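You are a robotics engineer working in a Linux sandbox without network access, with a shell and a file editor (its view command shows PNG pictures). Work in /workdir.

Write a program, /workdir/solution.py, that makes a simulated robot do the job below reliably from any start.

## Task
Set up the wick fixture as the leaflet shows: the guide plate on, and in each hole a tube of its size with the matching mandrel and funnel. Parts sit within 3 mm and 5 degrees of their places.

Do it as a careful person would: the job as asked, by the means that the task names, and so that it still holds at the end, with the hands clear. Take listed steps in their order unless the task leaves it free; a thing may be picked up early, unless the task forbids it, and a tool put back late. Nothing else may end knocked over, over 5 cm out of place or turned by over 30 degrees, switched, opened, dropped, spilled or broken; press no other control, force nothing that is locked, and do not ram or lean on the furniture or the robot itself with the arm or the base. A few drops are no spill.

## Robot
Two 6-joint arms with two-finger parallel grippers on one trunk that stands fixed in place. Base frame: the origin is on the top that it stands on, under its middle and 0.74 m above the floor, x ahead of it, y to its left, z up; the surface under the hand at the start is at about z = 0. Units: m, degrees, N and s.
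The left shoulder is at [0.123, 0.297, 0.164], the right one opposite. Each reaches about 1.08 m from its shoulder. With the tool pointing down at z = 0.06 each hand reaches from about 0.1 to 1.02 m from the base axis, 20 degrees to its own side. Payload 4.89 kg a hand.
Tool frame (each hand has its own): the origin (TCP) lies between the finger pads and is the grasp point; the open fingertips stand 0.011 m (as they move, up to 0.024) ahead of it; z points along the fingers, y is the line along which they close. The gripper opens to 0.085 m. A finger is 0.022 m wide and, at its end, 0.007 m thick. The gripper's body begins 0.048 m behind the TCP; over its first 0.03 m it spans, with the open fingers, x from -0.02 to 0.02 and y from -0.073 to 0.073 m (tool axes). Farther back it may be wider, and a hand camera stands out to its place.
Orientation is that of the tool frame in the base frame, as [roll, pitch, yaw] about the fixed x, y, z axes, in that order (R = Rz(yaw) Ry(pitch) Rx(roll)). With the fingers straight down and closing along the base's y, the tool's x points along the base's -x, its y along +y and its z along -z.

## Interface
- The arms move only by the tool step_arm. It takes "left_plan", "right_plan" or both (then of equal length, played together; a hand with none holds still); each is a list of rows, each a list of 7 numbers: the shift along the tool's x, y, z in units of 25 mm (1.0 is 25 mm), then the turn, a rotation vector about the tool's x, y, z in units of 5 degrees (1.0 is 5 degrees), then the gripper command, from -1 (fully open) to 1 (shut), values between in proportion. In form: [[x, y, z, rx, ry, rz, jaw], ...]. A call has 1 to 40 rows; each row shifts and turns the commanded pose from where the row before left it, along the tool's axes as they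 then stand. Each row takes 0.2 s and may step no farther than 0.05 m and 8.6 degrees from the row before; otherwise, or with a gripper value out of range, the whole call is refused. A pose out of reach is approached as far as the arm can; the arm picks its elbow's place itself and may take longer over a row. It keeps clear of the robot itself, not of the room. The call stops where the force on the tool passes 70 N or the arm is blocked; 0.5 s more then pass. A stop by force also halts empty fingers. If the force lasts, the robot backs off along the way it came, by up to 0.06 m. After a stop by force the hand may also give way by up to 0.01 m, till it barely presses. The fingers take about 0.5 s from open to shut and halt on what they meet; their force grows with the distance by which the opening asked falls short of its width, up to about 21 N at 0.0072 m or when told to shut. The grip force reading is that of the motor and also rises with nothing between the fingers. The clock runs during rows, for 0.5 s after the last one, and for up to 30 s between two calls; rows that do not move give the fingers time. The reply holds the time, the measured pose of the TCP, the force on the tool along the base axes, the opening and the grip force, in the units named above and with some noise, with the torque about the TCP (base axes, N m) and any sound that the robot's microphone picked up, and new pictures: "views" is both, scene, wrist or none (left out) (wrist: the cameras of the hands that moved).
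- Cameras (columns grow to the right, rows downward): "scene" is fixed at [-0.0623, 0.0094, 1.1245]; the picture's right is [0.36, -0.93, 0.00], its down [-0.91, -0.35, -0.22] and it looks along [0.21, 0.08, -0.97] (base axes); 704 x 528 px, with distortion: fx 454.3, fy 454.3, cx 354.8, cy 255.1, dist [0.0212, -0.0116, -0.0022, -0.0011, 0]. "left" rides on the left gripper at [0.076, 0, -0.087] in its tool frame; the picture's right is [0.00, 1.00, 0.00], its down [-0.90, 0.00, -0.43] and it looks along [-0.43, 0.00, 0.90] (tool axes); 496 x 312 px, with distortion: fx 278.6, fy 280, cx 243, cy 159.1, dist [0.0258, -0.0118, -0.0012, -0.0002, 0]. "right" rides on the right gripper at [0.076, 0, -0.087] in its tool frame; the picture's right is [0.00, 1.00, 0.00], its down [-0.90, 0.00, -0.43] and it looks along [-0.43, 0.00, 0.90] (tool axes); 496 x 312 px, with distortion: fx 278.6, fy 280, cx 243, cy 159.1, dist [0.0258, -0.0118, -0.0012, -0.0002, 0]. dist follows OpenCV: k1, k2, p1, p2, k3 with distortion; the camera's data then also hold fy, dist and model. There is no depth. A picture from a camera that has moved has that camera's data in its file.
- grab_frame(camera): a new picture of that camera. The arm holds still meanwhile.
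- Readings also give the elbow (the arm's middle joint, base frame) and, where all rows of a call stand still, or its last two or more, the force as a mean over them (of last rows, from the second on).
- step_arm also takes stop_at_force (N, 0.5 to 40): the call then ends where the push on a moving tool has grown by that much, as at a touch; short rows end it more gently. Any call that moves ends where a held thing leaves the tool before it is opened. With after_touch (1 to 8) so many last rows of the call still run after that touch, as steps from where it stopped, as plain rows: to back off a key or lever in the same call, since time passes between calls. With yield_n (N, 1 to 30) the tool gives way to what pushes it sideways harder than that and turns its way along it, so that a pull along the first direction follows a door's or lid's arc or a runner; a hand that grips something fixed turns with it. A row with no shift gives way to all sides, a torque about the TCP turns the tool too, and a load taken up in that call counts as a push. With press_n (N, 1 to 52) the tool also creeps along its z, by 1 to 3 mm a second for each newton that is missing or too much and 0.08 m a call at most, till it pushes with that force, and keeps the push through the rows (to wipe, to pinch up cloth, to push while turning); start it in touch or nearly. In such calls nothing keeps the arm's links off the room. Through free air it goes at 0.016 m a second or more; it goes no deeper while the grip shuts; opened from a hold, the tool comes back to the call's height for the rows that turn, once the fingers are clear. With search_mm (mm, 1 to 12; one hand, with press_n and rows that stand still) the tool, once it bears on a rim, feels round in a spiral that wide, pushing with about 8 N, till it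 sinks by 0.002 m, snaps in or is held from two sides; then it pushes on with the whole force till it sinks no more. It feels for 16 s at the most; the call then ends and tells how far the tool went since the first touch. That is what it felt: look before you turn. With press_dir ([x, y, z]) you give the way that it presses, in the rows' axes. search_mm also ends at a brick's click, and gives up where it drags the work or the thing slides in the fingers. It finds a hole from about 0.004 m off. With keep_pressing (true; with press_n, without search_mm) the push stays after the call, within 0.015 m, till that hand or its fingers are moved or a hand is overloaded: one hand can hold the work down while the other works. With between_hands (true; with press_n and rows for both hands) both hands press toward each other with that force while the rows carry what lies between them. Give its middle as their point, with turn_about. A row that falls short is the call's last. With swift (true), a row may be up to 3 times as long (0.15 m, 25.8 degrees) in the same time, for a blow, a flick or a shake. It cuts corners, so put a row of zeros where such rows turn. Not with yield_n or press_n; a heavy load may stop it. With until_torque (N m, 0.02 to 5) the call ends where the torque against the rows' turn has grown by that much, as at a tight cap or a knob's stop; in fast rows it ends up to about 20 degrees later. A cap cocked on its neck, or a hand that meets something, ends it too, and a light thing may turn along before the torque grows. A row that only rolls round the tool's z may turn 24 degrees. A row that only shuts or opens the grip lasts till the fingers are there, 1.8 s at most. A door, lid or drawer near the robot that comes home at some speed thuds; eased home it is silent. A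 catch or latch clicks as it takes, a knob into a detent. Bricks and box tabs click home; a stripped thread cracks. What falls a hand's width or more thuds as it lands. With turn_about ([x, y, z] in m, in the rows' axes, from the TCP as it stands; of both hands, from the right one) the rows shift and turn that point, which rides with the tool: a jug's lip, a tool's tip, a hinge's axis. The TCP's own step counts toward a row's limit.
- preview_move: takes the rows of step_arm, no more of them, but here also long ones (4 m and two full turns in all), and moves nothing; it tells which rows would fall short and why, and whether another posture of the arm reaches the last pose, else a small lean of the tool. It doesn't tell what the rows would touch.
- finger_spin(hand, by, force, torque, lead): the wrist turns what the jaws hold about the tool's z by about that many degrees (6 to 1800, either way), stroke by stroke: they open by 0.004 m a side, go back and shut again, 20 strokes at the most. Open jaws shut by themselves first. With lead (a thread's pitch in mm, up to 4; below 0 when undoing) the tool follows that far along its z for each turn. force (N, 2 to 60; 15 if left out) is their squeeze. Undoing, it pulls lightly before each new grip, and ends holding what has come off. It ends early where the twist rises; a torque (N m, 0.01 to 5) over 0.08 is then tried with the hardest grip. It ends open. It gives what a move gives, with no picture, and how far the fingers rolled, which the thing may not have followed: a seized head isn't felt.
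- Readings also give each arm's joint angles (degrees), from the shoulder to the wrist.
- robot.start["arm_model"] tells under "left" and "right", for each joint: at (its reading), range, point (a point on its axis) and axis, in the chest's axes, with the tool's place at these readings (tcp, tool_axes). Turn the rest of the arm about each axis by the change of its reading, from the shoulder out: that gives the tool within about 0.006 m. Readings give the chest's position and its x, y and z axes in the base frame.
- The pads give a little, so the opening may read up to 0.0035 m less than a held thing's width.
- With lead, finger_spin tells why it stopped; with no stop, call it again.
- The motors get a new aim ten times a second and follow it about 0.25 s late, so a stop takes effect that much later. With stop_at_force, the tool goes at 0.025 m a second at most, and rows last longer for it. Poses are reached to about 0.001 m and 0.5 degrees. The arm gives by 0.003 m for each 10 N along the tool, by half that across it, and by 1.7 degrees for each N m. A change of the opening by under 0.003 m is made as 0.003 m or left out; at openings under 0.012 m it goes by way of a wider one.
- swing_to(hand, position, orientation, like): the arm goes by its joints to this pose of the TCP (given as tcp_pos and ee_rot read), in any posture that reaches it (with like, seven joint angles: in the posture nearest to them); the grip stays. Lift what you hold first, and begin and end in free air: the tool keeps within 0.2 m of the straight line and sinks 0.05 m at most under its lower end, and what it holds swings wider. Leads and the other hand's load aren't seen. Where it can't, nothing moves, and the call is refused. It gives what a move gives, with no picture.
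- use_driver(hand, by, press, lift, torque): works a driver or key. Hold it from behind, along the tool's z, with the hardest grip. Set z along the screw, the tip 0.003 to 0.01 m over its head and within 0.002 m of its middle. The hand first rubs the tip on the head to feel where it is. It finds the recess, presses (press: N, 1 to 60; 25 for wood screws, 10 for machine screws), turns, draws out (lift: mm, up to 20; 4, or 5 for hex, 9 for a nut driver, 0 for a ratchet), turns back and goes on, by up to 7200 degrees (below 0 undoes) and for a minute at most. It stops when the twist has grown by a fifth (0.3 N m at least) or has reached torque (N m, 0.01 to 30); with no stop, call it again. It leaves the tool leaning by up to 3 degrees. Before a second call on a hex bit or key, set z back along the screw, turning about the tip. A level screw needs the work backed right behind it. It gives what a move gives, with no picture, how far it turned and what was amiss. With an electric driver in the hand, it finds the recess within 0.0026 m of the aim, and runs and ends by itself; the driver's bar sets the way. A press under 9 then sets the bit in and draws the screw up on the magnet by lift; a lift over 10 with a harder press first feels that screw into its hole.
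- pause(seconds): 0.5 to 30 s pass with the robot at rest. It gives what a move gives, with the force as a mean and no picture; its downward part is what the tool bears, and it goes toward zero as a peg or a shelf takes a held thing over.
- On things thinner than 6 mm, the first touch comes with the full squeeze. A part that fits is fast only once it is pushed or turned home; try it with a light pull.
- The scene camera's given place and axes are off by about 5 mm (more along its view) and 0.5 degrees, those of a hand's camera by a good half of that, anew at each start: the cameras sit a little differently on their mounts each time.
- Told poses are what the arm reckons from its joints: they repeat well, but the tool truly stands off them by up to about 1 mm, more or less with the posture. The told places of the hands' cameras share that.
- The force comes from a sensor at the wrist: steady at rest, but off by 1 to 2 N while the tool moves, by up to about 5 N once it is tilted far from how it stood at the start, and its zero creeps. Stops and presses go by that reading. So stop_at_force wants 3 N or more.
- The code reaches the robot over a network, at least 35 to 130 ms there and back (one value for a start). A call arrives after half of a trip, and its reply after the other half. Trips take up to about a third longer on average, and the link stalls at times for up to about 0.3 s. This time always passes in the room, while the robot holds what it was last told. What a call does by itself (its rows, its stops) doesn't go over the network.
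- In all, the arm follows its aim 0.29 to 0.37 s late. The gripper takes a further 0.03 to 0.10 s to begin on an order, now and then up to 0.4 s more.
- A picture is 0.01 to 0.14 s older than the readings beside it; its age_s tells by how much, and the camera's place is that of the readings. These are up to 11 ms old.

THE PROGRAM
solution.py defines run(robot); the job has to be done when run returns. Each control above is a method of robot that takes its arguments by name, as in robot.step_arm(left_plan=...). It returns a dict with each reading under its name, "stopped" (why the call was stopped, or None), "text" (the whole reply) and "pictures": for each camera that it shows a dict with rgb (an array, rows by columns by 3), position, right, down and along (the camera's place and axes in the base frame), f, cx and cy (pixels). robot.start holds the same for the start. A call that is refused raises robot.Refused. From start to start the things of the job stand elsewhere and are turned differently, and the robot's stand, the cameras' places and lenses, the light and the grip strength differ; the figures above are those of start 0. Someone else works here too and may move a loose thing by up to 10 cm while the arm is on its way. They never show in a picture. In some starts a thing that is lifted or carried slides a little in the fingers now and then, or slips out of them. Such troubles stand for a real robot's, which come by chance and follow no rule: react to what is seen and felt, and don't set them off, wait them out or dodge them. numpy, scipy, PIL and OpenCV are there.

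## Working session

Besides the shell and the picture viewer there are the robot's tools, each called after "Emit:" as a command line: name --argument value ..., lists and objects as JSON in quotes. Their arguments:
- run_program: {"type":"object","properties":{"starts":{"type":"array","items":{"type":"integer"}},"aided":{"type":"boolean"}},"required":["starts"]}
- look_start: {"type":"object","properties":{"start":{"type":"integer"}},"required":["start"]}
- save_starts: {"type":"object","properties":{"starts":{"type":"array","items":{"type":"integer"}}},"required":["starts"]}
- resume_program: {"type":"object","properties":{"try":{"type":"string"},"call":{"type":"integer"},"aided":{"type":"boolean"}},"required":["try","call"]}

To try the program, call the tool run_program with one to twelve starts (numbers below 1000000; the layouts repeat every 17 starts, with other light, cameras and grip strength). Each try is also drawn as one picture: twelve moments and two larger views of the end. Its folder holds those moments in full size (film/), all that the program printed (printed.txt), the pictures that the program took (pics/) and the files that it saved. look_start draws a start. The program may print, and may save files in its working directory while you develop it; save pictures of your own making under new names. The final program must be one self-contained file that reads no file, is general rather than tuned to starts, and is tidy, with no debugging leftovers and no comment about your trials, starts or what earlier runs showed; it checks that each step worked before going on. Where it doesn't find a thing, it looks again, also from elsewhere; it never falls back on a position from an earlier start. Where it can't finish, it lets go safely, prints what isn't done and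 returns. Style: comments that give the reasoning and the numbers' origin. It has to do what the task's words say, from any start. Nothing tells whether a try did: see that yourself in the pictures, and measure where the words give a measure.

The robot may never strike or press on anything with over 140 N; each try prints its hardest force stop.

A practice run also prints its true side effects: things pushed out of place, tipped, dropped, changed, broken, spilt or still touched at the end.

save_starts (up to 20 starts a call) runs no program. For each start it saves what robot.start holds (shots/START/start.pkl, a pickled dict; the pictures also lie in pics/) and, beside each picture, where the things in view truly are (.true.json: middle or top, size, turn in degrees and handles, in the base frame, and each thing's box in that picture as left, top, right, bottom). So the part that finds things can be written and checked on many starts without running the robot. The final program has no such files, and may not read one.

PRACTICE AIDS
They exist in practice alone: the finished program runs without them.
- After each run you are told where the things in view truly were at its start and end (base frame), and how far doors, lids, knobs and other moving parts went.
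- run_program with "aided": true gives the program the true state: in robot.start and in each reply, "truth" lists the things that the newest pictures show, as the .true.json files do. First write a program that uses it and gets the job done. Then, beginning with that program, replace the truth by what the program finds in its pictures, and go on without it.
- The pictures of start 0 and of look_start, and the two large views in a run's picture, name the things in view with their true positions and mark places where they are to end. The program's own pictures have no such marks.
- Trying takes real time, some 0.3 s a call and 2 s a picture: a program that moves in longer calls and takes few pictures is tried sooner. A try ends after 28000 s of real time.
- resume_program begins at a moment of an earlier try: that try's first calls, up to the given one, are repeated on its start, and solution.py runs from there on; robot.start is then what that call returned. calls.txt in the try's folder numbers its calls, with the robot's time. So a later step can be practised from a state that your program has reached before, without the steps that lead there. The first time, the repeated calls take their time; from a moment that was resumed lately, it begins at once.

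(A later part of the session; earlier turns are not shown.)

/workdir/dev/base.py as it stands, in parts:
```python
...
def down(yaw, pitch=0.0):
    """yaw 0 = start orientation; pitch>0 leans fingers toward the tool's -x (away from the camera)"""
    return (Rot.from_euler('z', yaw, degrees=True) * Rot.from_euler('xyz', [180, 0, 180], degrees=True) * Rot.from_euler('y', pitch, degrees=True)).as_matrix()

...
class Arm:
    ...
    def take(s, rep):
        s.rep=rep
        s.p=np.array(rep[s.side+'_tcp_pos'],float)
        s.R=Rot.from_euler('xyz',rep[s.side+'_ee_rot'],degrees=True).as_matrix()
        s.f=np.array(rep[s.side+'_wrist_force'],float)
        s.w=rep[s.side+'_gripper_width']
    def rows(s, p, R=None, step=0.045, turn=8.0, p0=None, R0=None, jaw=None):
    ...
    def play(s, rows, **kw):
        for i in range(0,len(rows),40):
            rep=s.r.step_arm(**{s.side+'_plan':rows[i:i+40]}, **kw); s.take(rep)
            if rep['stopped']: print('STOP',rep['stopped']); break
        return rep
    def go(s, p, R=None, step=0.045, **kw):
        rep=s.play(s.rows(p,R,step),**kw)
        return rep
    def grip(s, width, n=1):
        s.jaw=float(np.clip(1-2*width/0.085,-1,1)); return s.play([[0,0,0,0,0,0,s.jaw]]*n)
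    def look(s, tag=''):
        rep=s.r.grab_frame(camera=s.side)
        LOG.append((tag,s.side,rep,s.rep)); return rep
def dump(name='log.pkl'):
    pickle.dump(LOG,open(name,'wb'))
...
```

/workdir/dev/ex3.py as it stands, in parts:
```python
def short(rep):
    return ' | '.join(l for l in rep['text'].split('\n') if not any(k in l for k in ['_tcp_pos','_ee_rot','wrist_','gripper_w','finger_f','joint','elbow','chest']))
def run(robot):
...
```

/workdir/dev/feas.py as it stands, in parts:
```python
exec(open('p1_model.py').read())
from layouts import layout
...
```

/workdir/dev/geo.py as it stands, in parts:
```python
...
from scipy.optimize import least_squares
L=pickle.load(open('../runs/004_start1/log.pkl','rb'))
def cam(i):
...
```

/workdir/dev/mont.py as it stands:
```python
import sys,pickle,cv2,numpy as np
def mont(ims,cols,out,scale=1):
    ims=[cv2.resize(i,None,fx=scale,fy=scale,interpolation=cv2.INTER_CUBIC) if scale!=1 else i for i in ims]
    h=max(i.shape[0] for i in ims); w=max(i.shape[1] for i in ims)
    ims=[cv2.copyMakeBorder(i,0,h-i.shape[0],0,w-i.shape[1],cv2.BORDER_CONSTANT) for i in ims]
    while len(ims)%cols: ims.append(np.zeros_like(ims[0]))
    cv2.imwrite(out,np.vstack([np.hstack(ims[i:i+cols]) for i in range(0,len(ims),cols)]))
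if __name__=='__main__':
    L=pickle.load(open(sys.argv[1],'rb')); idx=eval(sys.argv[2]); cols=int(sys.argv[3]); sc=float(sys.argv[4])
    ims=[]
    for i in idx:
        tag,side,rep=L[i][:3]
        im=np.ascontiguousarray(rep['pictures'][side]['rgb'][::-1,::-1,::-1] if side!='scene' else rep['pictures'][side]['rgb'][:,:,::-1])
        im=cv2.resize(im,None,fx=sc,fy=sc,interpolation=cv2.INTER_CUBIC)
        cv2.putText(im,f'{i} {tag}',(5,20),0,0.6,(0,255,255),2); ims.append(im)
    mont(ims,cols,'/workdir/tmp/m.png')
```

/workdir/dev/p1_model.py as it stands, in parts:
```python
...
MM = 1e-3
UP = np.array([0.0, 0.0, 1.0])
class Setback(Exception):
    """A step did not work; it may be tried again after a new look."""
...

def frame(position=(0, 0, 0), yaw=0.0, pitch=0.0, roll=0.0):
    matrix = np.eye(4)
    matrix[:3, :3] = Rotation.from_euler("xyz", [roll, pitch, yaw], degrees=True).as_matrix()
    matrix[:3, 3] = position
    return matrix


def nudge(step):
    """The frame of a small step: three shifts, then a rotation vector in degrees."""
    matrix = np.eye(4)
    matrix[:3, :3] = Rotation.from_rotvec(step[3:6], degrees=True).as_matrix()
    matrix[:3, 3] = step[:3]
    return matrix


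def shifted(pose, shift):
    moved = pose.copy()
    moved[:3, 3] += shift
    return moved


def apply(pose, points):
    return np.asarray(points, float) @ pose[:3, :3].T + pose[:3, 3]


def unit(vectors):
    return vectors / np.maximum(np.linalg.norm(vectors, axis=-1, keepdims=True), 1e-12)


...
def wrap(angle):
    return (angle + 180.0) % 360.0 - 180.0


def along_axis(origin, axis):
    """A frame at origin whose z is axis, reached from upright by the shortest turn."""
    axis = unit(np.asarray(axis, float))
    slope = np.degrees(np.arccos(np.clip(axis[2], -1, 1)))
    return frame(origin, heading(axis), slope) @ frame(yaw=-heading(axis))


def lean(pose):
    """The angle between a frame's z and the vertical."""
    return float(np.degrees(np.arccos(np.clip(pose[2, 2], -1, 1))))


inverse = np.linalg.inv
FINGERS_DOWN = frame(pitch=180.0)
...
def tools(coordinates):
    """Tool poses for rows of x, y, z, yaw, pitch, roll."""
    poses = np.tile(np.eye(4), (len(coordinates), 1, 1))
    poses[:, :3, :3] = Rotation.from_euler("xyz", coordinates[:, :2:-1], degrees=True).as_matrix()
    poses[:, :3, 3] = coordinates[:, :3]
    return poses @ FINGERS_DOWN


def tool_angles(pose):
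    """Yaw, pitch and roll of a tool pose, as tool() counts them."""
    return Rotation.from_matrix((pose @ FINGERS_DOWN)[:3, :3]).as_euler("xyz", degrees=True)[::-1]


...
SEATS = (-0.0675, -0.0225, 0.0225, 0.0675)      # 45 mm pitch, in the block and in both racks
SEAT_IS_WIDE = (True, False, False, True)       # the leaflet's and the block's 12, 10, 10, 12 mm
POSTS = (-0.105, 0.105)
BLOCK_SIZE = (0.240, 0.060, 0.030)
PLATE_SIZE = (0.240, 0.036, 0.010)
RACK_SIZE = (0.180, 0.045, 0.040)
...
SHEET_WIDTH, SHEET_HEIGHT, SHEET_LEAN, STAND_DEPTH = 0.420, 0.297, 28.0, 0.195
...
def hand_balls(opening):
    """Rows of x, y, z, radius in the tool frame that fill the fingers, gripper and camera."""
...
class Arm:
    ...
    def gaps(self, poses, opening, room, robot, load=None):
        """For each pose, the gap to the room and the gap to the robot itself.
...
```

```bash
cd /workdir/dev; cat > ex5.py <<'EOF'
def run(robot):
    L=Arm(robot,'left'); Rr=Arm(robot,'right')
    R=down(0)
    L.go([0.3,0.2,0.36],R); Rr.go([0.25,-0.2,0.33],R); Rr.go([0.22,-0.05,0.20],down(70,-55)); Rr.go([0.24,0.04,0.20],down(80,-55))
    for y in [0.227,0.182]:
        L.go([0.35,y,0.3],R); L.grip(0.03); L.go([0.35,y,0.112],R); L.grip(0); L.go([0.35,y,0.3],R)
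        L.go([0.25,0.085,0.29],R); L.play([[0,0,0,0,0,0,1]]*2); Rr.look('tube'); L.look('own')
        L.go([0.35,y,0.3],R); L.go([0.35,y,0.16],R); L.go([0.35,y,0.113],R,stop_at_force=8); L.grip(0.03); L.go([0.35,y,0.3],R)
    Rr.go([0.22,-0.05,0.20],down(70,-55)); Rr.go([0.25,-0.2,0.33],R)
    L.go([0.22,0.05,0.25],down(-70,-55)); L.go([0.24,-0.04,0.20],down(-80,-55))
    for y in [-0.243,-0.334]:
        Rr.go([0.35,y,0.3],R); Rr.grip(0.03); Rr.go([0.35,y,0.127],R); Rr.grip(0); Rr.go([0.35,y,0.31],R)
        Rr.go([0.25,-0.085,0.305],R); Rr.play([[0,0,0,0,0,0,1]]*2); L.look('mandrel'); Rr.look('own')
        Rr.go([0.35,y,0.31],R); Rr.go([0.35,y,0.18],R); Rr.go([0.35,y,0.128],R,stop_at_force=8); Rr.grip(0.03); Rr.go([0.35,y,0.3],R)
    for x,y in [(0.153,-0.105),(0.279,-0.247)]:
        Rr.go([x,y,0.25],R); Rr.grip(0.05); Rr.go([x,y,0.043],R); Rr.grip(0); Rr.go([x,y,0.23],R)
        Rr.go([0.25,-0.085,0.22],down(90)); Rr.play([[0,0,0,0,0,0,1]]*2); L.look('funnel'); Rr.look('own')
        Rr.go([0.25,-0.085,0.27],down(90)); Rr.play([[0,0,0,0,0,0,1]]*2); L.look('funnel')
        Rr.go([x,y,0.25],R); Rr.go([x,y,0.045],R); Rr.grip(0.05); Rr.go([x,y,0.25],R)
    dump()
EOF
cat base.py ex5.py > ../solution.py
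```

```text
(no output)
```

Emit:
run_program --starts '[15]'

```text
start 15: the program ran to its end; ended at 131 s after 96 calls; force stops 0; side effects: none; picture: runs/008_start15/film.png
truly, at the start (base frame, m): guide plate middle [0.154, 0.123, 0.005], turned 127.0 degrees; wide copper tube middle [0.35, 0.272, 0.06], turned -90.0 degrees; thick mandrel middle [0.35, -0.243, 0.068], turned -90.0 degrees; wide funnel middle [0.405, -0.13, 0.016], turned 103.0 degrees; narrow copper tube middle [0.35, 0.317, 0.06], turned -90.0 degrees; thin mandrel middle [0.35, -0.334, 0.068], turned -90.0 degrees; narrow funnel middle [0.353, -0.453, 0.016], turned -115.0 degrees; narrow copper tube middle [0.35, 0.182, 0.06], turned -90.0 degrees; thin mandrel middle [0.351, -0.378, 0.068], turned -90.0 degrees; narrow funnel middle [0.279, -0.247, 0.016], turned 145.0 degrees; wide copper tube middle [0.35, 0.227, 0.06], turned -90.0 degrees; thick mandrel middle [0.35, -0.288, 0.068], turned -90.0 degrees; wide funnel middle [0.153, -0.105, 0.016], turned 61.0 degrees; wick leaflet middle [0.541, -0.039, 0.133], turned -89.0 degrees
truly, at the end (base frame, m): guide plate middle [0.154, 0.123, 0.005], turned 127.0 degrees; thick mandrel middle [0.352, -0.245, 0.068], turned -90.0 degrees; wide funnel middle [0.405, -0.13, 0.016], turned 103.0 degrees; thin mandrel middle [0.351, -0.334, 0.068], turned -90.0 degrees; narrow funnel middle [0.353, -0.453, 0.016], turned -115.0 degrees; thin mandrel middle [0.351, -0.378, 0.068], turned -90.0 degrees; narrow funnel middle [0.279, -0.249, 0.016], turned 145.0 degrees; thick mandrel middle [0.35, -0.288, 0.068], turned -90.0 degrees; wide funnel middle [0.153, -0.105, 0.016], turned 61.0 degrees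; wick leaflet middle [0.541, -0.039, 0.133], turned -89.0 degrees
STOP stopped in row 2 (left hand): the force on the tool changed by as much as was asked; the commanded pose now lies on the row's line, as far along as the tool got
STOP stopped in row 2 (left hand): the force on the tool changed by as much as was asked; the commanded pose now lies on the row's line, as far along as the tool got
```

```bash
cd /workdir; python3 - <<'EOF'
import sys; sys.path.insert(0,'dev')
from mont import *
L=pickle.load(open('runs/008_start15/log.pkl','rb'))
ims=[]
for i,(tag,side,rep,_) in enumerate(L):
    if tag=='own': continue
    im=np.ascontiguousarray(rep['pictures'][side]['rgb'][::-1,::-1,::-1])[30:210,190:310]
    im=cv2.resize(im,None,fx=3.5,fy=3.5,interpolation=cv2.INTER_CUBIC); cv2.putText(im,f'{i} {tag}',(5,20),0,0.6,(0,255,255),2); ims.append(im)
mont(ims,4,'tmp/m.png')
EOF
```

```text
(no output)
```

View /workdir/tmp/m.png

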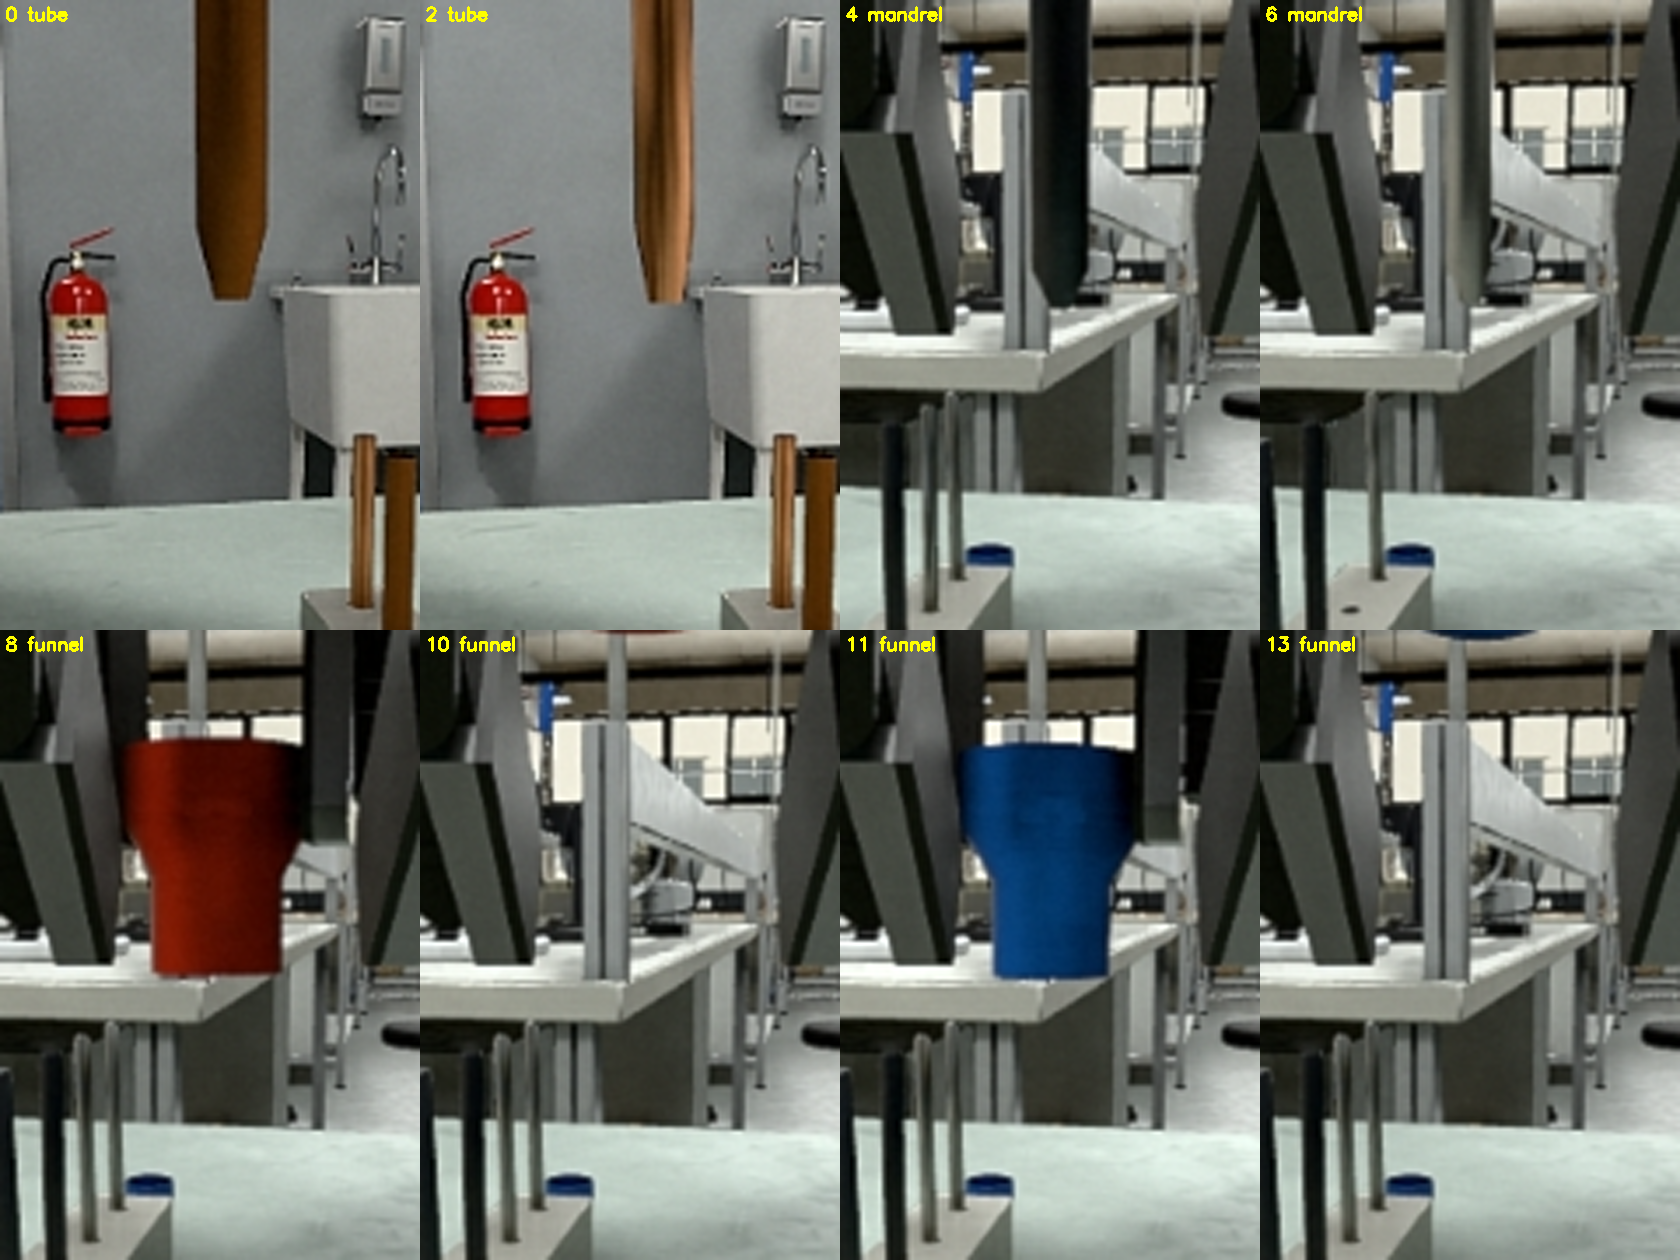

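```bash
cd /workdir/dev; cat > p2_vision.py <<'EOF'


# -------------------------------------------------------------------------- edge models

def line_edges(start, end, count):
    start, end = np.asarray(start, float), np.asarray(end, float)
    shares = (np.arange(count)[:, None] + 0.5) / count
    return np.hstack([start + shares * (end - start), np.tile(unit(end - start), (count, 1))])


def circle_edges(centre, radius, count):
    angle = np.arange(count) * 2 * np.pi / count
    radial = np.stack([np.cos(angle), np.sin(angle), 0 * angle], axis=1)
    return np.hstack([centre + radius * radial, np.cross(UP, radial)])


@dataclass
class Bar:
    """A flat bar with holes (place along it, diameter).  Edges are rows of point and tangent."""
    size: tuple
    holes: tuple = ()

    def top_edges(self):
        length, width = self.size[0] / 2, self.size[1] / 2
        edges = [line_edges((-length, side * width, 0), (length, side * width, 0), 40) for side in (-1, 1)]
        edges += [line_edges((side * length, -width, 0), (side * length, width, 0), 14) for side in (-1, 1)]
        return np.vstack(edges + [circle_edges((place, 0, 0), bore / 2, 16) for place, bore in self.holes])

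    def edges(self, eye):
        """What an eye at this place in the bar's frame sees: the top, and the foot of near sides."""
        top = self.top_edges()
        outward = np.isclose(np.abs(top[:, :2]), np.array(self.size[:2]) / 2) * np.sign(top[:, :2])
        near = (outward * (eye[:2] - top[:, :2])).sum(1) > 0
        return np.vstack([top, top[near] - (0, 0, self.size[2], 0, 0, 0)])


@dataclass
class Turned:
    """A round part standing on its origin: a profile of (height, radius), and the bore at its top."""
    profile: tuple
    bore: float = 0.0
    shown_from: float = 0.0     # below this height it is inside a hole

    @property
    def length(self):
        return self.profile[-1][0]

    @property
    def radius(self):
        return max(radius for _, radius in self.profile)

    def radius_at(self, height):
        return np.interp(height, *np.transpose(self.profile), left=0, right=0)

    def sunk(self, depth):
        return Turned(self.profile, self.bore, depth)

    def edges(self, eye):
        edges = [circle_edges((0, 0, height), radius, 32) for height, radius in (self.profile[0], self.profile[-1])]
        if self.bore:
            edges.append(circle_edges((0, 0, self.length), self.bore, 24))
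        distance, bearing = np.hypot(eye[0], eye[1]), np.arctan2(eye[1], eye[0])
        for (low, low_radius), (high, high_radius) in zip(self.profile, self.profile[1:]):
            # The outline of a cone is where its surface normal is square to the line of sight.
            cosine = (low_radius + (high_radius - low_radius) / (high - low) * (eye[2] - low)) / max(distance, MM)
            if abs(cosine) < 1:
                for angle in bearing + np.arccos(cosine) * np.array([-1, 1]):
                    radial = np.array([np.cos(angle), np.sin(angle), 0])
                    edges.append(line_edges(low * UP + low_radius * radial, high * UP + high_radius * radial,
                                            int(np.clip((high - low) / (1.5 * MM), 1, 45))))
            edges.append(circle_edges((0, 0, low), low_radius, 24) if low_radius == self.radius else np.zeros((0, 6)))
        edges = np.vstack(edges)
        # Drop what the part itself hides, by stepping from each point toward the eye.
        sight = edges[:, None, :3] + unit(eye - edges[:, :3])[:, None] * np.geomspace(0.5, 40, 14)[:, None] * MM
        hidden = (np.hypot(sight[..., 0], sight[..., 1]) < self.radius_at(sight[..., 2]) - 0.1 * MM).any(axis=1)
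        return edges[~hidden & (edges[:, 2] >= self.shown_from)]


class Sheet:
    """The leaflet's outline.  Its origin is the middle of its foot, and it leans back along x."""
    slope = frame(pitch=SHEET_LEAN)
    corners = apply(slope, [(0, side * SHEET_WIDTH / 2, height)
                            for side, height in ((-1, 0), (1, 0), (1, SHEET_HEIGHT), (-1, SHEET_HEIGHT))]) + 2 * MM * UP

    def edges(self, _eye):
        return np.vstack([line_edges(self.corners[i - 1], self.corners[i], 40) for i in range(4)])


BLOCK = Bar(BLOCK_SIZE, tuple((seat, 0.0132 if wide else 0.0112) for seat, wide in zip(SEATS, SEAT_IS_WIDE)))
PLATE = Bar(PLATE_SIZE, BLOCK.holes + tuple((post, 0.0092) for post in POSTS))
RACK = Bar(RACK_SIZE)
SHEET = Sheet()
# By kind and by whether it is the wide one.
SHAPES = {
    ("tube", True): Turned(((0, 0.003), (0.012, 0.006), (0.110, 0.006)), 0.0052),
    ("tube", False): Turned(((0, 0.003), (0.012, 0.005), (0.110, 0.005)), 0.0042),
    ("mandrel", True): Turned(((0, 0.002), (0.005, 0.0043), (0.124, 0.0043), (0.125, 0.0033))),
    ("mandrel", False): Turned(((0, 0.0015), (0.005, 0.0033), (0.124, 0.0033), (0.125, 0.0023))),
    ("funnel", True): Turned(((0, 0.0097), (0.014, 0.0097), (0.021, 0.0138), (0.032, 0.0138)), 0.0124),
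    ("funnel", False): Turned(((0, 0.0087), (0.014, 0.0087), (0.021, 0.0138), (0.032, 0.0138)), 0.0124),
}


# ----------------------------------------------------------------------------- pictures

def camera_frame(picture):
    axes = np.column_stack([picture["right"], picture["down"], picture["along"]])
    matrix = frame(picture["position"])
    matrix[:3, :3] = Rotation.from_matrix(axes).as_matrix()
    return matrix


def edge_field(image, blur):
    """Edges as complex numbers: twice their direction, and a size that levels off toward 1.

    Doubling the angle makes dark-to-light and light-to-dark alike, which the metal parts need:
    they mirror the room and may be either.  Logarithms make shade and full light alike.
    """
    level = cv2.GaussianBlur(np.log(image + 12), (0, 0), blur)
    slope = (cv2.Sobel(level, cv2.CV_32F, 1, 0) + 1j * cv2.Sobel(level, cv2.CV_32F, 0, 1)) * blur / 8
    return ((slope ** 2).sum(-1) / ((np.abs(slope) ** 2).sum(-1) + 0.07 ** 2)).astype(np.complex64)


@dataclass
class Mount:
    """Where a camera sits on its tool as told, and the step from there to where it really is."""
    told: np.ndarray
    fix: np.ndarray = field(default_factory=lambda: np.eye(4))


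class View:
    """A hand-camera picture with its lens and place, and what of it the robot itself hides."""

    def __init__(self, picture, mount, opening):
        self.image = picture["rgb"].astype(np.float32)
        self.focal = np.array([picture["f"], picture.get("fy", picture["f"])])
        self.centre = np.array([picture["cx"], picture["cy"]])
        self.distortion = np.array(picture.get("dist", np.zeros(5)), float)
        self.told, self.mount = camera_frame(picture), mount
        self.tool = self.told @ inverse(mount.told)
        self.nearest = np.full(self.image.shape[:2], np.inf, np.float32)
        balls = hand_balls(opening)
        self.hide_balls(apply(self.tool, balls[:, :3]), balls[:, 3] + MM)
        self._fields = {}

    @property
    def camera(self):
        return self.told @ self.mount.fix

    def pixels(self, points):
        """Pixels of points in the camera's frame."""
        depth = np.maximum(points[..., 2], 0.01)
        # Far outside the picture the lens polynomial would fold back into it.
        x, y = np.clip(points[..., 0] / depth, -1.2, 1.2), np.clip(points[..., 1] / depth, -1.2, 1.2)
        k1, k2, p1, p2, k3 = self.distortion
        square = x * x + y * y
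        radial = 1 + square * (k1 + square * (k2 + square * k3))
        return np.stack([x * radial + 2 * p1 * x * y + p2 * (square + 2 * x * x),
                         y * radial + 2 * p2 * x * y + p1 * (square + 2 * y * y)], axis=-1) * self.focal + self.centre

    def hide_balls(self, centres, radii):
        centres = apply(inverse(self.camera), centres)
        ring = circle_edges((0, 0, 0), 1.0, 16)[:, :3]
        for centre, radius in zip(centres, radii):
            if centre[2] > radius + 0.01:
                self._hide(apply(along_axis(centre, centre), 1.05 * radius * ring), centre[2])

    def hide_solids(self, solids):
        for solid in solids:
            corners = np.array(list(itertools.product((-1, 1), repeat=3))) * solid.half
            rim = corners[:, None] + circle_edges((0, 0, 0), solid.radius, 8)[None, :, :3]
            points = apply(inverse(self.camera) @ solid.pose, rim.reshape(-1, 3))
            # Points along its chords stand in for corners that lie behind the camera.
            points = np.linspace(points, points[::-1], 9).reshape(-1, 3)
            points = points[points[:, 2] > 0.02]
            if len(points) > 2:
                self._hide(points, points[:, 2].min())

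    def _hide(self, points, depth):
        patch = np.zeros(self.nearest.shape, np.uint8)
        cv2.fillConvexPoly(patch, cv2.convexHull(np.round(self.pixels(points)).astype(np.int32)), 1)
        np.minimum(self.nearest, depth, out=self.nearest, where=patch > 0)

    def shows(self, points):
        """Pixels of points in the camera's frame, their array index, and which are in plain view."""
        pixels = self.pixels(points)
        rows, columns = self.nearest.shape
        inside = ((pixels >= 3) & (pixels <= (columns - 4, rows - 4))).all(-1) & (points[..., 2] > 0.02)
        index = np.round(pixels * inside[..., None]).astype(np.int32)
        index = index[..., 1], index[..., 0]
        return pixels, index, inside & (self.nearest[index] > points[..., 2] - 3 * MM)

    def trace(self, poses, edges):
        """Like shows(), with unit normals, for edges at one or many poses in the camera's frame."""
        turn = np.swapaxes(poses[..., :3, :3], -1, -2)
        points = edges[:, :3] @ turn + poses[..., None, :3, 3]
        pixels, index, shown = self.shows(points)
        tangents = unit(self.pixels(points + 0.1 * MM * edges[:, 3:] @ turn) - pixels)
        return pixels, index, shown, tangents[..., ::-1] * (1, -1)

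    def field(self, blur):
        if blur not in self._fields:
            self._fields[blur] = edge_field(self.image, blur)
        return self._fields[blur]

    def find_edges(self, pixels, normals, reach):
        """For each pixel, the offset along its normal to the best edge near it, and its contrast (0 to 1)."""
        offsets = np.arange(-np.ceil(reach) - 1.5, np.ceil(reach) + 1.6, 0.5)
        line = pixels[:, None] + offsets[:, None] * normals[:, None]
        across = normals[:, None, ::-1] * (1, -1)
        profile = np.mean([cv2.remap(self.image, (line + side * across).astype(np.float32), None, cv2.INTER_CUBIC,
                                     borderMode=cv2.BORDER_REPLICATE) for side in (-0.8, 0, 0.8)], axis=0)
        slope = np.linalg.norm(profile[:, 3:] - profile[:, :-3], axis=-1)
        level = (profile[:, 3:] + profile[:, :-3]).mean(-1)[:, 1:-1] / 2
        offsets = offsets[2:-2][:-1] + 0.25
        before, here, after = slope[:, :-2], slope[:, 1:-1], slope[:, 2:]
        contrast = here / (here + 0.12 * level + 5) * ((here >= before) & (here > after))
        best = np.argmax(contrast * np.exp(-0.5 * (offsets / reach) ** 2), axis=1)
        pick = np.arange(len(pixels)), best
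        bend = np.minimum((before + after - 2 * here)[pick], -1e-6)
        return offsets[best] + np.clip(0.25 * (before - after)[pick] / bend, -0.25, 0.25), contrast[pick]


# ------------------------------------------------------------------ fitting models to pictures

def best_match(views, shape, poses, held=False, blur=1.5):
    """Of many poses near one another, the one whose edges the pictures bear out best, and its score."""
    poses = np.asarray(poses)
    total, count = np.zeros(len(poses)), np.zeros(len(poses))
    for view in views:
        in_camera = inverse(view.camera) @ (view.tool @ poses if held else poses)
        edges = shape.edges(inverse(in_camera[len(poses) // 2])[:3, 3])
        _, index, shown, normals = view.trace(in_camera, edges)
        total += (shown * (view.field(blur)[index] * (normals[..., 0] - 1j * normals[..., 1]) ** 2).real).sum(1)
        count += shown.sum(1)
    scores = total / np.maximum(count, max(0.8 * count.max(), 30))
    return poses[scores.argmax()], float(scores.max())


def around(pose, pivot=None, **spans):
    """A grid of poses about one; spans are (half range, step) for x, y, z, yaw, pitch in pivot's frame."""
    pivot = pose if pivot is None else pivot
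    axes = [np.arange(-round(span / step), round(span / step) + 1) * step
            for span, step in (spans.get(name, (0, 1)) for name in ("x", "y", "z", "yaw", "pitch", "roll"))]
    return pivot @ tools(np.array(list(itertools.product(*axes)))) @ FINGERS_DOWN @ inverse(pivot) @ pose


def align(views, shape, in_camera, spread, reaches):
    """Adjust numbers till the shape's edges lie on the pictures' edges.

    in_camera(numbers, view) gives the shape's pose in that camera; spread is how far each number
    may be from zero.  Returns the numbers and the share of shown edge that was found within a pixel.
    """
    spread = np.asarray(spread, float)
    scaled = np.zeros(len(spread))
    for reach in reaches:
        found = []
        for view in views:
            pose = in_camera(scaled * spread, view)
            edges = shape.edges(inverse(pose)[:3, 3])
            pixels, _, shown, normals = view.trace(pose, edges)
            if shown.any():
                offsets, contrast = view.find_edges(pixels[shown], normals[shown], reach)
                found.append((view, edges[shown, :3], pixels[shown] + offsets[:, None] * normals[shown],
                              normals[shown], contrast))
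        if sum(len(match[1]) for match in found) < 20:
            return scaled * spread, 0.0

        def misfit(numbers):
            return np.concatenate([((view.pixels(apply(in_camera(numbers * spread, view), points)) - target)
                                    * normals).sum(1) for view, points, target, normals, _ in found])

        contrast = np.concatenate([match[4] for match in found])
        error = misfit(scaled)
        slopes = np.stack([(misfit(scaled + 0.01 * one) - error) / 0.01 for one in np.eye(len(spread))], axis=1)
        step = np.zeros(len(spread))
        for _ in range(8):
            # Edges count by their contrast, and fade out where they disagree with the rest.
            weight = contrast ** 2 / (1 + ((error + slopes @ step) / (0.5 * reach)) ** 2) ** 2
            step = -np.linalg.solve(slopes.T * weight @ slopes + np.eye(len(spread)),
                                    slopes.T * weight @ error + scaled)
        scaled += step
    return scaled * spread, float(np.mean((np.abs(misfit(scaled)) < 1.0) & (contrast > 0.4)))


def fit(views, shape, pose, spread, pivot=None, held=False, reaches=(4, 3, 2, 1.5, 1.5)):
    """Refine a pose (in the tool's frame if held); spread is in mm and degrees along pivot's axes."""
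    pivot = pose if pivot is None else pivot
    rest = inverse(pivot) @ pose

    def in_camera(step, view):
        return inverse(view.mount.told @ view.mount.fix if held else view.camera) @ pivot @ nudge(step) @ rest

    step, support = align(views, shape, in_camera, np.multiply(spread, [MM] * 3 + [1] * 3), reaches)
    return pivot @ nudge(step) @ rest, support


def calibrate(views, block):
    """Find from pictures of the block how one camera really sits, and where that arm finds the block."""
    mount = views[0].mount

    def in_camera(numbers, view):
        return inverse(view.told @ mount.fix @ nudge(numbers[6:])) @ block @ nudge(numbers[:6])

    # The block lies flat at a known height; the camera is told to 3 mm and 0.3 degrees.
    spread = [10 * MM, 10 * MM, 0.1 * MM, 0.02, 0.02, 3.0] + [3 * MM] * 3 + [0.4] * 3
    numbers, support = align(views, BLOCK, in_camera, spread, (9, 7, 5, 3, 2, 1.5, 1.5))
    mount.fix = mount.fix @ nudge(numbers[6:])
    return block @ nudge(numbers[:6]), support
EOF
cat > p3_hand.py <<'EOF'


# ------------------------------------------------------------------------------ moving a hand

ROOM_MARGIN = 0.012     # on the way; the places of things are known to a few millimetres
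ROBOT_MARGIN = 0.005    # the model of the robot's own limits is good to about 4 mm
FULLY_OPEN = 0.085


def between(start, end, stride, turn):
    """Even steps from one row of x, y, z, yaw, pitch, roll to another, without the first."""
    count = max(np.linalg.norm((end - start)[:3]) / stride, np.linalg.norm((end - start)[3:]) / turn, 1)
    return np.linspace(start, end, int(np.ceil(count)) + 1)[1:]


class Hand:
    """One arm with its gripper and camera."""

    def __init__(self, robot, side):
        self.robot, self.side = robot, side
        self.arm = Arm(robot.start["arm_model"][side]["point"][0])
        self._read(robot.start)
        self.aim = self.pose.copy()     # the commanded pose, from which the next rows count
        self.mount = Mount(inverse(self.pose) @ camera_frame(robot.start["pictures"][side]))
        self.asked_opening = FULLY_OPEN

    def _read(self, reply):
        roll, pitch, yaw = reply[self.side + "_ee_rot"]
        self.pose = frame(reply[self.side + "_tcp_pos"], yaw, pitch, roll)
        self.opening = reply[self.side + "_gripper_width"]
        self.force = np.array(reply[self.side + "_wrist_force"])

    def _rows(self, poses):
        steps = inverse(np.concatenate([self.aim[None], poses[:-1]])) @ poses
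        turns = Rotation.from_matrix(steps[:, :3, :3]).as_rotvec(degrees=True)
        jaw = np.full((len(poses), 1), 1 - 2 * self.asked_opening / FULLY_OPEN)
        return np.hstack([steps[:, :3, 3] / 0.025, turns / 5, jaw]).tolist()

    def _play(self, poses, **options):
        reply = self.robot.step_arm(**{self.side + "_plan": self._rows(poses)}, **options)
        self._read(reply)
        self.aim = poses[-1].copy()
        return reply

    def coordinates(self, pose):
        """x, y, z, yaw, pitch, roll, with the yaw counted the way the last joint can turn."""
        yaw, pitch, roll = tool_angles(pose)
        bearing = np.degrees(self.arm.bearing(apply(pose, (0, 0, -Arm.REACH_BACK)))[0])
        return np.array([*pose[:3, 3], bearing + wrap(yaw - bearing), pitch, roll])

    def follow(self, corners, stride=0.045, preview=False):
        """Go through free air from corner to corner (rows of coordinates), stride metres a row."""
        rows, last = [], self.coordinates(self.aim)
        for corner in corners:
            # The arm lags 0.3 s, so a still row keeps it from cutting the corner and lets it settle.
            rows += [*between(last, corner, stride, 8.0), corner]
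            last = corner
        poses = tools(np.array(rows))
        for first in range(0, len(poses), 40):
            part = poses[first:first + 40]
            if preview and "fall short" in self.robot.preview_move(**{self.side + "_plan": self._rows(part)})["text"]:
                raise Setback(f"the {self.side} arm cannot go that way")
            reply = self._play(part)
            error = inverse(self.aim) @ self.pose
            if reply["stopped"] or np.linalg.norm(error[:3, 3]) > 6 * MM or lean(error) > 3:
                self.aim = self.pose.copy()
                raise Setback(f"the {self.side} arm was held up on its way")
        # Each move lands about 0.3 mm off, at random; a running mean tells where the command really is.
        self.aim = self.aim @ nudge(0.3 * np.r_[error[:3, 3], Rotation.from_matrix(error[:3, :3]).as_rotvec(degrees=True)])

    def line_to(self, pose, stride=0.03):
        start, end = self.coordinates(self.aim), self.coordinates(pose)
        end[3] = start[3] + wrap(end[3] - start[3])
        self.follow([end], stride)

    def feel(self, shift, force, stride=4 * MM):
        """Shift slowly till the push grows by force; tells whether the whole way was free."""
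        start = self.aim
        count = int(np.clip(np.ceil(np.linalg.norm(shift) / stride), 1, 40))
        poses = np.array([shifted(start, np.multiply(shift, row / count)) for row in range(1, count + 1)])
        if not self._play(poses, stop_at_force=force)["stopped"]:
            return True
        way = unit(np.asarray(shift, float))
        self.aim = shifted(start, way * (way @ (self.pose - start)[:3, 3]))
        return False

    def search(self, force, width):
        """Press straight down and feel round in a spiral till what is held sinks."""
        self._play(np.array([self.aim] * 2), press_n=force, search_mm=width / MM,
                   press_dir=(-self.aim[2, :3]).tolist())
        self.aim = self.pose.copy()

    def grip(self, opening):
        self.asked_opening = opening
        self._play(self.aim[None])

    def look(self):
        return View(self.robot.grab_frame(camera=self.side)["pictures"][self.side], self.mount, self.opening)


def route(start, goal, gaps):
    """Corners of a clear way between two rows of coordinates, or None.

    gaps(poses) gives the gaps to the room and to the robot.  Near its ends a way may be as tight
    as they are.  Plain ways are tried first; then trees are grown from both ends till they meet.
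    """
    ends = np.array([start, goal])
    end_gaps = np.array(gaps(tools(ends)))
    margins = np.array([[ROOM_MARGIN], [ROBOT_MARGIN]])
    scale = np.array([1, 1, 1, 0.0015, 0.003, 0.003])       # metres that a degree counts for

    def clear(first, second):
        rows = between(first, second, 0.010, 3.0)
        from_ends = np.linalg.norm((rows[:, None] - ends) * scale, axis=-1)
        needed = np.minimum(margins, (end_gaps[:, None] - 2 * MM + 0.1 * from_ends).min(-1))
        return bool((np.array(gaps(tools(rows))) > needed).all())

    def straighten(corners):
        way, here = [], 0
        while here < len(corners) - 1:
            here = next(there for there in range(len(corners) - 1, here, -1)
                        if there == here + 1 or clear(corners[here], corners[there]))
            way.append(corners[here])
        return way

    if clear(start, goal):
        return [goal]
    for height in max(start[2], goal[2]) + np.array([0.001, 0.03, 0.06, 0.10, 0.15, 0.22]):
        corners = [start, np.r_[start[:2], height, start[3:]], np.r_[goal[:2], height, goal[3:]], goal]
        if all(clear(*leg) for leg in zip(corners, corners[1:])):
            return straighten(corners)

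    chance = np.random.default_rng(0)
    low = ends.min(0) - (0.12, 0.12, 0.0, 30, 0, 0)
    high = ends.max(0) + (0.20, 0.12, 0.20, 30, 0, 0)
    trees = [[start]], [[goal]]
    for attempt in range(500):
        own, other = trees[attempt % 2], trees[1 - attempt % 2]
        sample = chance.uniform(low, high)
        branch = min(own, key=lambda way: np.linalg.norm((way[-1] - sample) * scale))
        step = sample - branch[-1]
        corner = branch[-1] + step * min(1.0, chance.uniform(0.03, 0.2) / np.linalg.norm(step * scale))
        if clear(branch[-1], corner):
            own.append(branch + [corner])
            meeting = min(other, key=lambda way: np.linalg.norm((way[-1] - corner) * scale))
            if clear(corner, meeting[-1]):
                corners = own[-1] + meeting[::-1]
                return straighten(corners[::-1] if attempt % 2 else corners)
    return None
EOF
cat > draw.py <<'EOF'
def overlay(view, items, scale=3, crop=None, flip=True):
    """items: (shape, pose_in_base, colour)"""
    im=cv2.resize(np.ascontiguousarray(np.clip(255*(view.image/255)**0.7,0,255).astype(np.uint8)[:,:,::-1]),None,fx=scale,fy=scale,interpolation=cv2.INTER_CUBIC)
    allp=[]
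    for shape,pose,col in items:
        P=inverse(view.camera)@pose; e=shape.edges(inverse(P)[:3,3]); px,_,sh,n=view.trace(P,e)
        for p in px[sh]:
            q=(p+0.5)*scale-0.5; cv2.circle(im,(int(round(q[0]*4)),int(round(q[1]*4))),3,col,-1,cv2.LINE_AA,2)
        allp.append(px[sh])
    if crop is not None and len(np.vstack(allp)):
        a=np.vstack(allp); lo=np.maximum(a.min(0)-crop,0).astype(int)*scale; hi=(a.max(0)+crop).astype(int)*scale; im=im[lo[1]:hi[1],lo[0]:hi[0]]
    return np.ascontiguousarray(im[::-1,::-1]) if flip else im
def show(P): return str(np.round(P[:3,3]*1000,2).tolist())+' ypr '+str(np.round(Rotation.from_matrix(P[:3,:3]).as_euler('xyz',degrees=True)[::-1],2).tolist())
EOF
cat > t1.py <<'EOF'
for f in ['p1_model.py','p2_vision.py','draw.py']: exec(open(f).read())
import pickle,time
from mont import mont
L=pickle.load(open('../runs/004_start1/log.pkl','rb')); st=pickle.load(open('../shots/1/start.pkl','rb'))
def mk(st,s):
    r,p,y=st[s+'_ee_rot']; return Mount(inverse(frame(st[s+'_tcp_pos'],y,p,r))@camera_frame(st['pictures'][s]))
M={s:mk(st,s) for s in ['left','right']}; print(show(M['left'].told),show(M['right'].told))
V=[View(l[2]['pictures'][l[1]],M[l[1]],l[3][l[1]+'_gripper_width']) for l in L]
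t=time.time(); blk,s=calibrate([V[i] for i in [0,1,2,3,4,8,9,10]],frame((0.343,-0.033,0.03),91)); print(show(blk),s,show(M['left'].fix),time.time()-t)
def tune(views,make,pose,vals,spread,pspread):
    # joint fit of pose and shape numbers by coordinate search on the residual
    vals=np.array(vals,float)
    for it in range(4):
        sh=make(vals); pose,s=fit(views,sh,pose,pspread)
        rows=[];rhs=[];W=[]
        for v in views:
            P=inverse(v.camera)@pose; eye=inverse(P)[:3,3]; e=sh.edges(eye); px,_,m,n=v.trace(P,e)
            off,c=v.find_edges(px[m],n[m],1.5); J=[]
            for k in range(len(vals)):
                d=vals.copy(); d[k]+=1e-6; e2=make(d).edges(eye)
                J.append(((v.trace(P,e2)[0]-px)*n).sum(1)[m]/1e-6 if len(e2)==len(e) else np.zeros(m.sum()))
            rows.append(np.array(J).T); rhs.append(off); W.append(c**2/(1+(off/0.8)**2)**2)
        J=np.vstack(rows);r=np.concatenate(rhs);w=np.concatenate(W)
        vals+=np.linalg.solve(J.T*w@J+np.eye(len(vals))/spread**2,J.T*w@r)
    print(np.round(vals*1000,2),show(pose),round(s,2)); return make(vals),pose
hs=lambda a,b:tuple((s,a if w else b) for s,w in zip(SEATS,SEAT_IS_WIDE))
tune([V[i] for i in [0,1,2,3,4,8,9,10]],lambda v:Bar(tuple(v[:3]),hs(v[3],v[4])),blk,[.24,.06,.03,.0132,.0112],0.002,[3,3,3,0,0,1])
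pl,_=best_match([V[16],V[17]],PLATE,around(frame((.173,.247,.01),133),x=(.008,.001),y=(.008,.001)))
PL,pl=tune([V[16],V[17]],lambda v:Bar(tuple(v[:3]),hs(v[3],v[4])+tuple((p,v[5]) for p in POSTS)),pl,[.24,.036,.01,.0132,.0112,.009],0.002,[3,3,3,0,0,1])
RK,rk=tune([V[12],V[13],V[14]],lambda v:Bar(tuple(v[:3])),frame((.4,.25,.04),90),RACK_SIZE,0.002,[3,3,3,0,0,1])
FU,fu=tune([V[i] for i in [3,8,9,10]],lambda v:Turned(((0,v[0]),(v[1],v[0]),(v[2],v[3]),(v[4],v[3])),v[5]),frame((.256,.042,0)),[.0097,.014,.021,.0138,.032,.0124],0.002,[3,3,1,0,0,0])
TU,tu=tune([V[i] for i in [12,13,14]],lambda v:Turned(((0,.003),(.012,v[0]),(v[1],v[0])),v[2],.037),frame((.4,.272,.005)),[.006,.11,.0052],0.002,[3,3,0,2,2,0])
TN,tn=tune([V[i] for i in [12,13,14]],lambda v:Turned(((0,.003),(.012,v[0]),(v[1],v[0])),v[2],.037),frame((.4,.182,.005)),[.005,.11,.0042],0.002,[3,3,0,2,2,0])
lf=frame((.573,.029,0),4)@frame((-0.0965,0,0)); print(show(lf))
lf2,s=fit([V[i] for i in [0,4,5,6,7,8,12,14]],SHEET,lf,[10,10,10,0,3,3],reaches=(12,9,6,4,3,2)); print(show(lf2),s)
G=(0,255,0)
mont([overlay(V[1],[(BLOCK,blk,G)],2),overlay(V[17],[(PL,pl,G)],2),overlay(V[13],[(RK,rk,G),(TU,tu,G),(TN,tn,G),(SHEET,lf2,G)],2),overlay(V[10],[(FU,fu,G),(BLOCK,blk,G),(SHEET,lf2,G)],2)],2,'../tmp/m.png')
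EOF
python3 t1.py
```

```text
[76.35, 0.7, -87.37] ypr [89.97, -0.06, -25.57] [76.75, 0.67, -87.23] ypr [89.93, 0.01, -25.48]
[339.82, -26.59, 30.05] ypr [90.1, -0.01, 0.0] 0.9739985945186226 [-0.66, -1.17, -0.5] ypr [0.09, 0.15, -0.26] 0.1313309669494629
[240.25  60.05  29.76  12.86  10.88] [339.82, -26.62, 30.02] ypr [90.1, -0.01, 0.0] 0.98
[240.16  36.06   9.82  12.76  10.79   8.7 ] [170.11, 249.2, 10.36] ypr [132.66, -0.0, 0.0] 0.97
[180.27  44.3   39.38] [399.98, 253.39, 39.51] ypr [90.02, 0.0, 0.0] 0.89
[ 9.91 14.12 21.96 13.94 32.04 12.63] [255.5, 45.63, 0.25] ypr [0.0, 0.0, 0.0] 0.88
[  5.66 109.91   5.32] [400.47, 275.96, 4.97] ypr [0.0, -0.32, -0.06] 0.94
[  4.83 110.     4.56] [396.03, 188.07, 5.05] ypr [0.02, 2.02, 1.22] 0.93
[476.74, 22.27, 0.0] ypr [4.0, 0.0, 0.0]
[482.58, 21.88, -3.25] ypr [3.75, 1.92, -0.0] 0.7936507936507936
```

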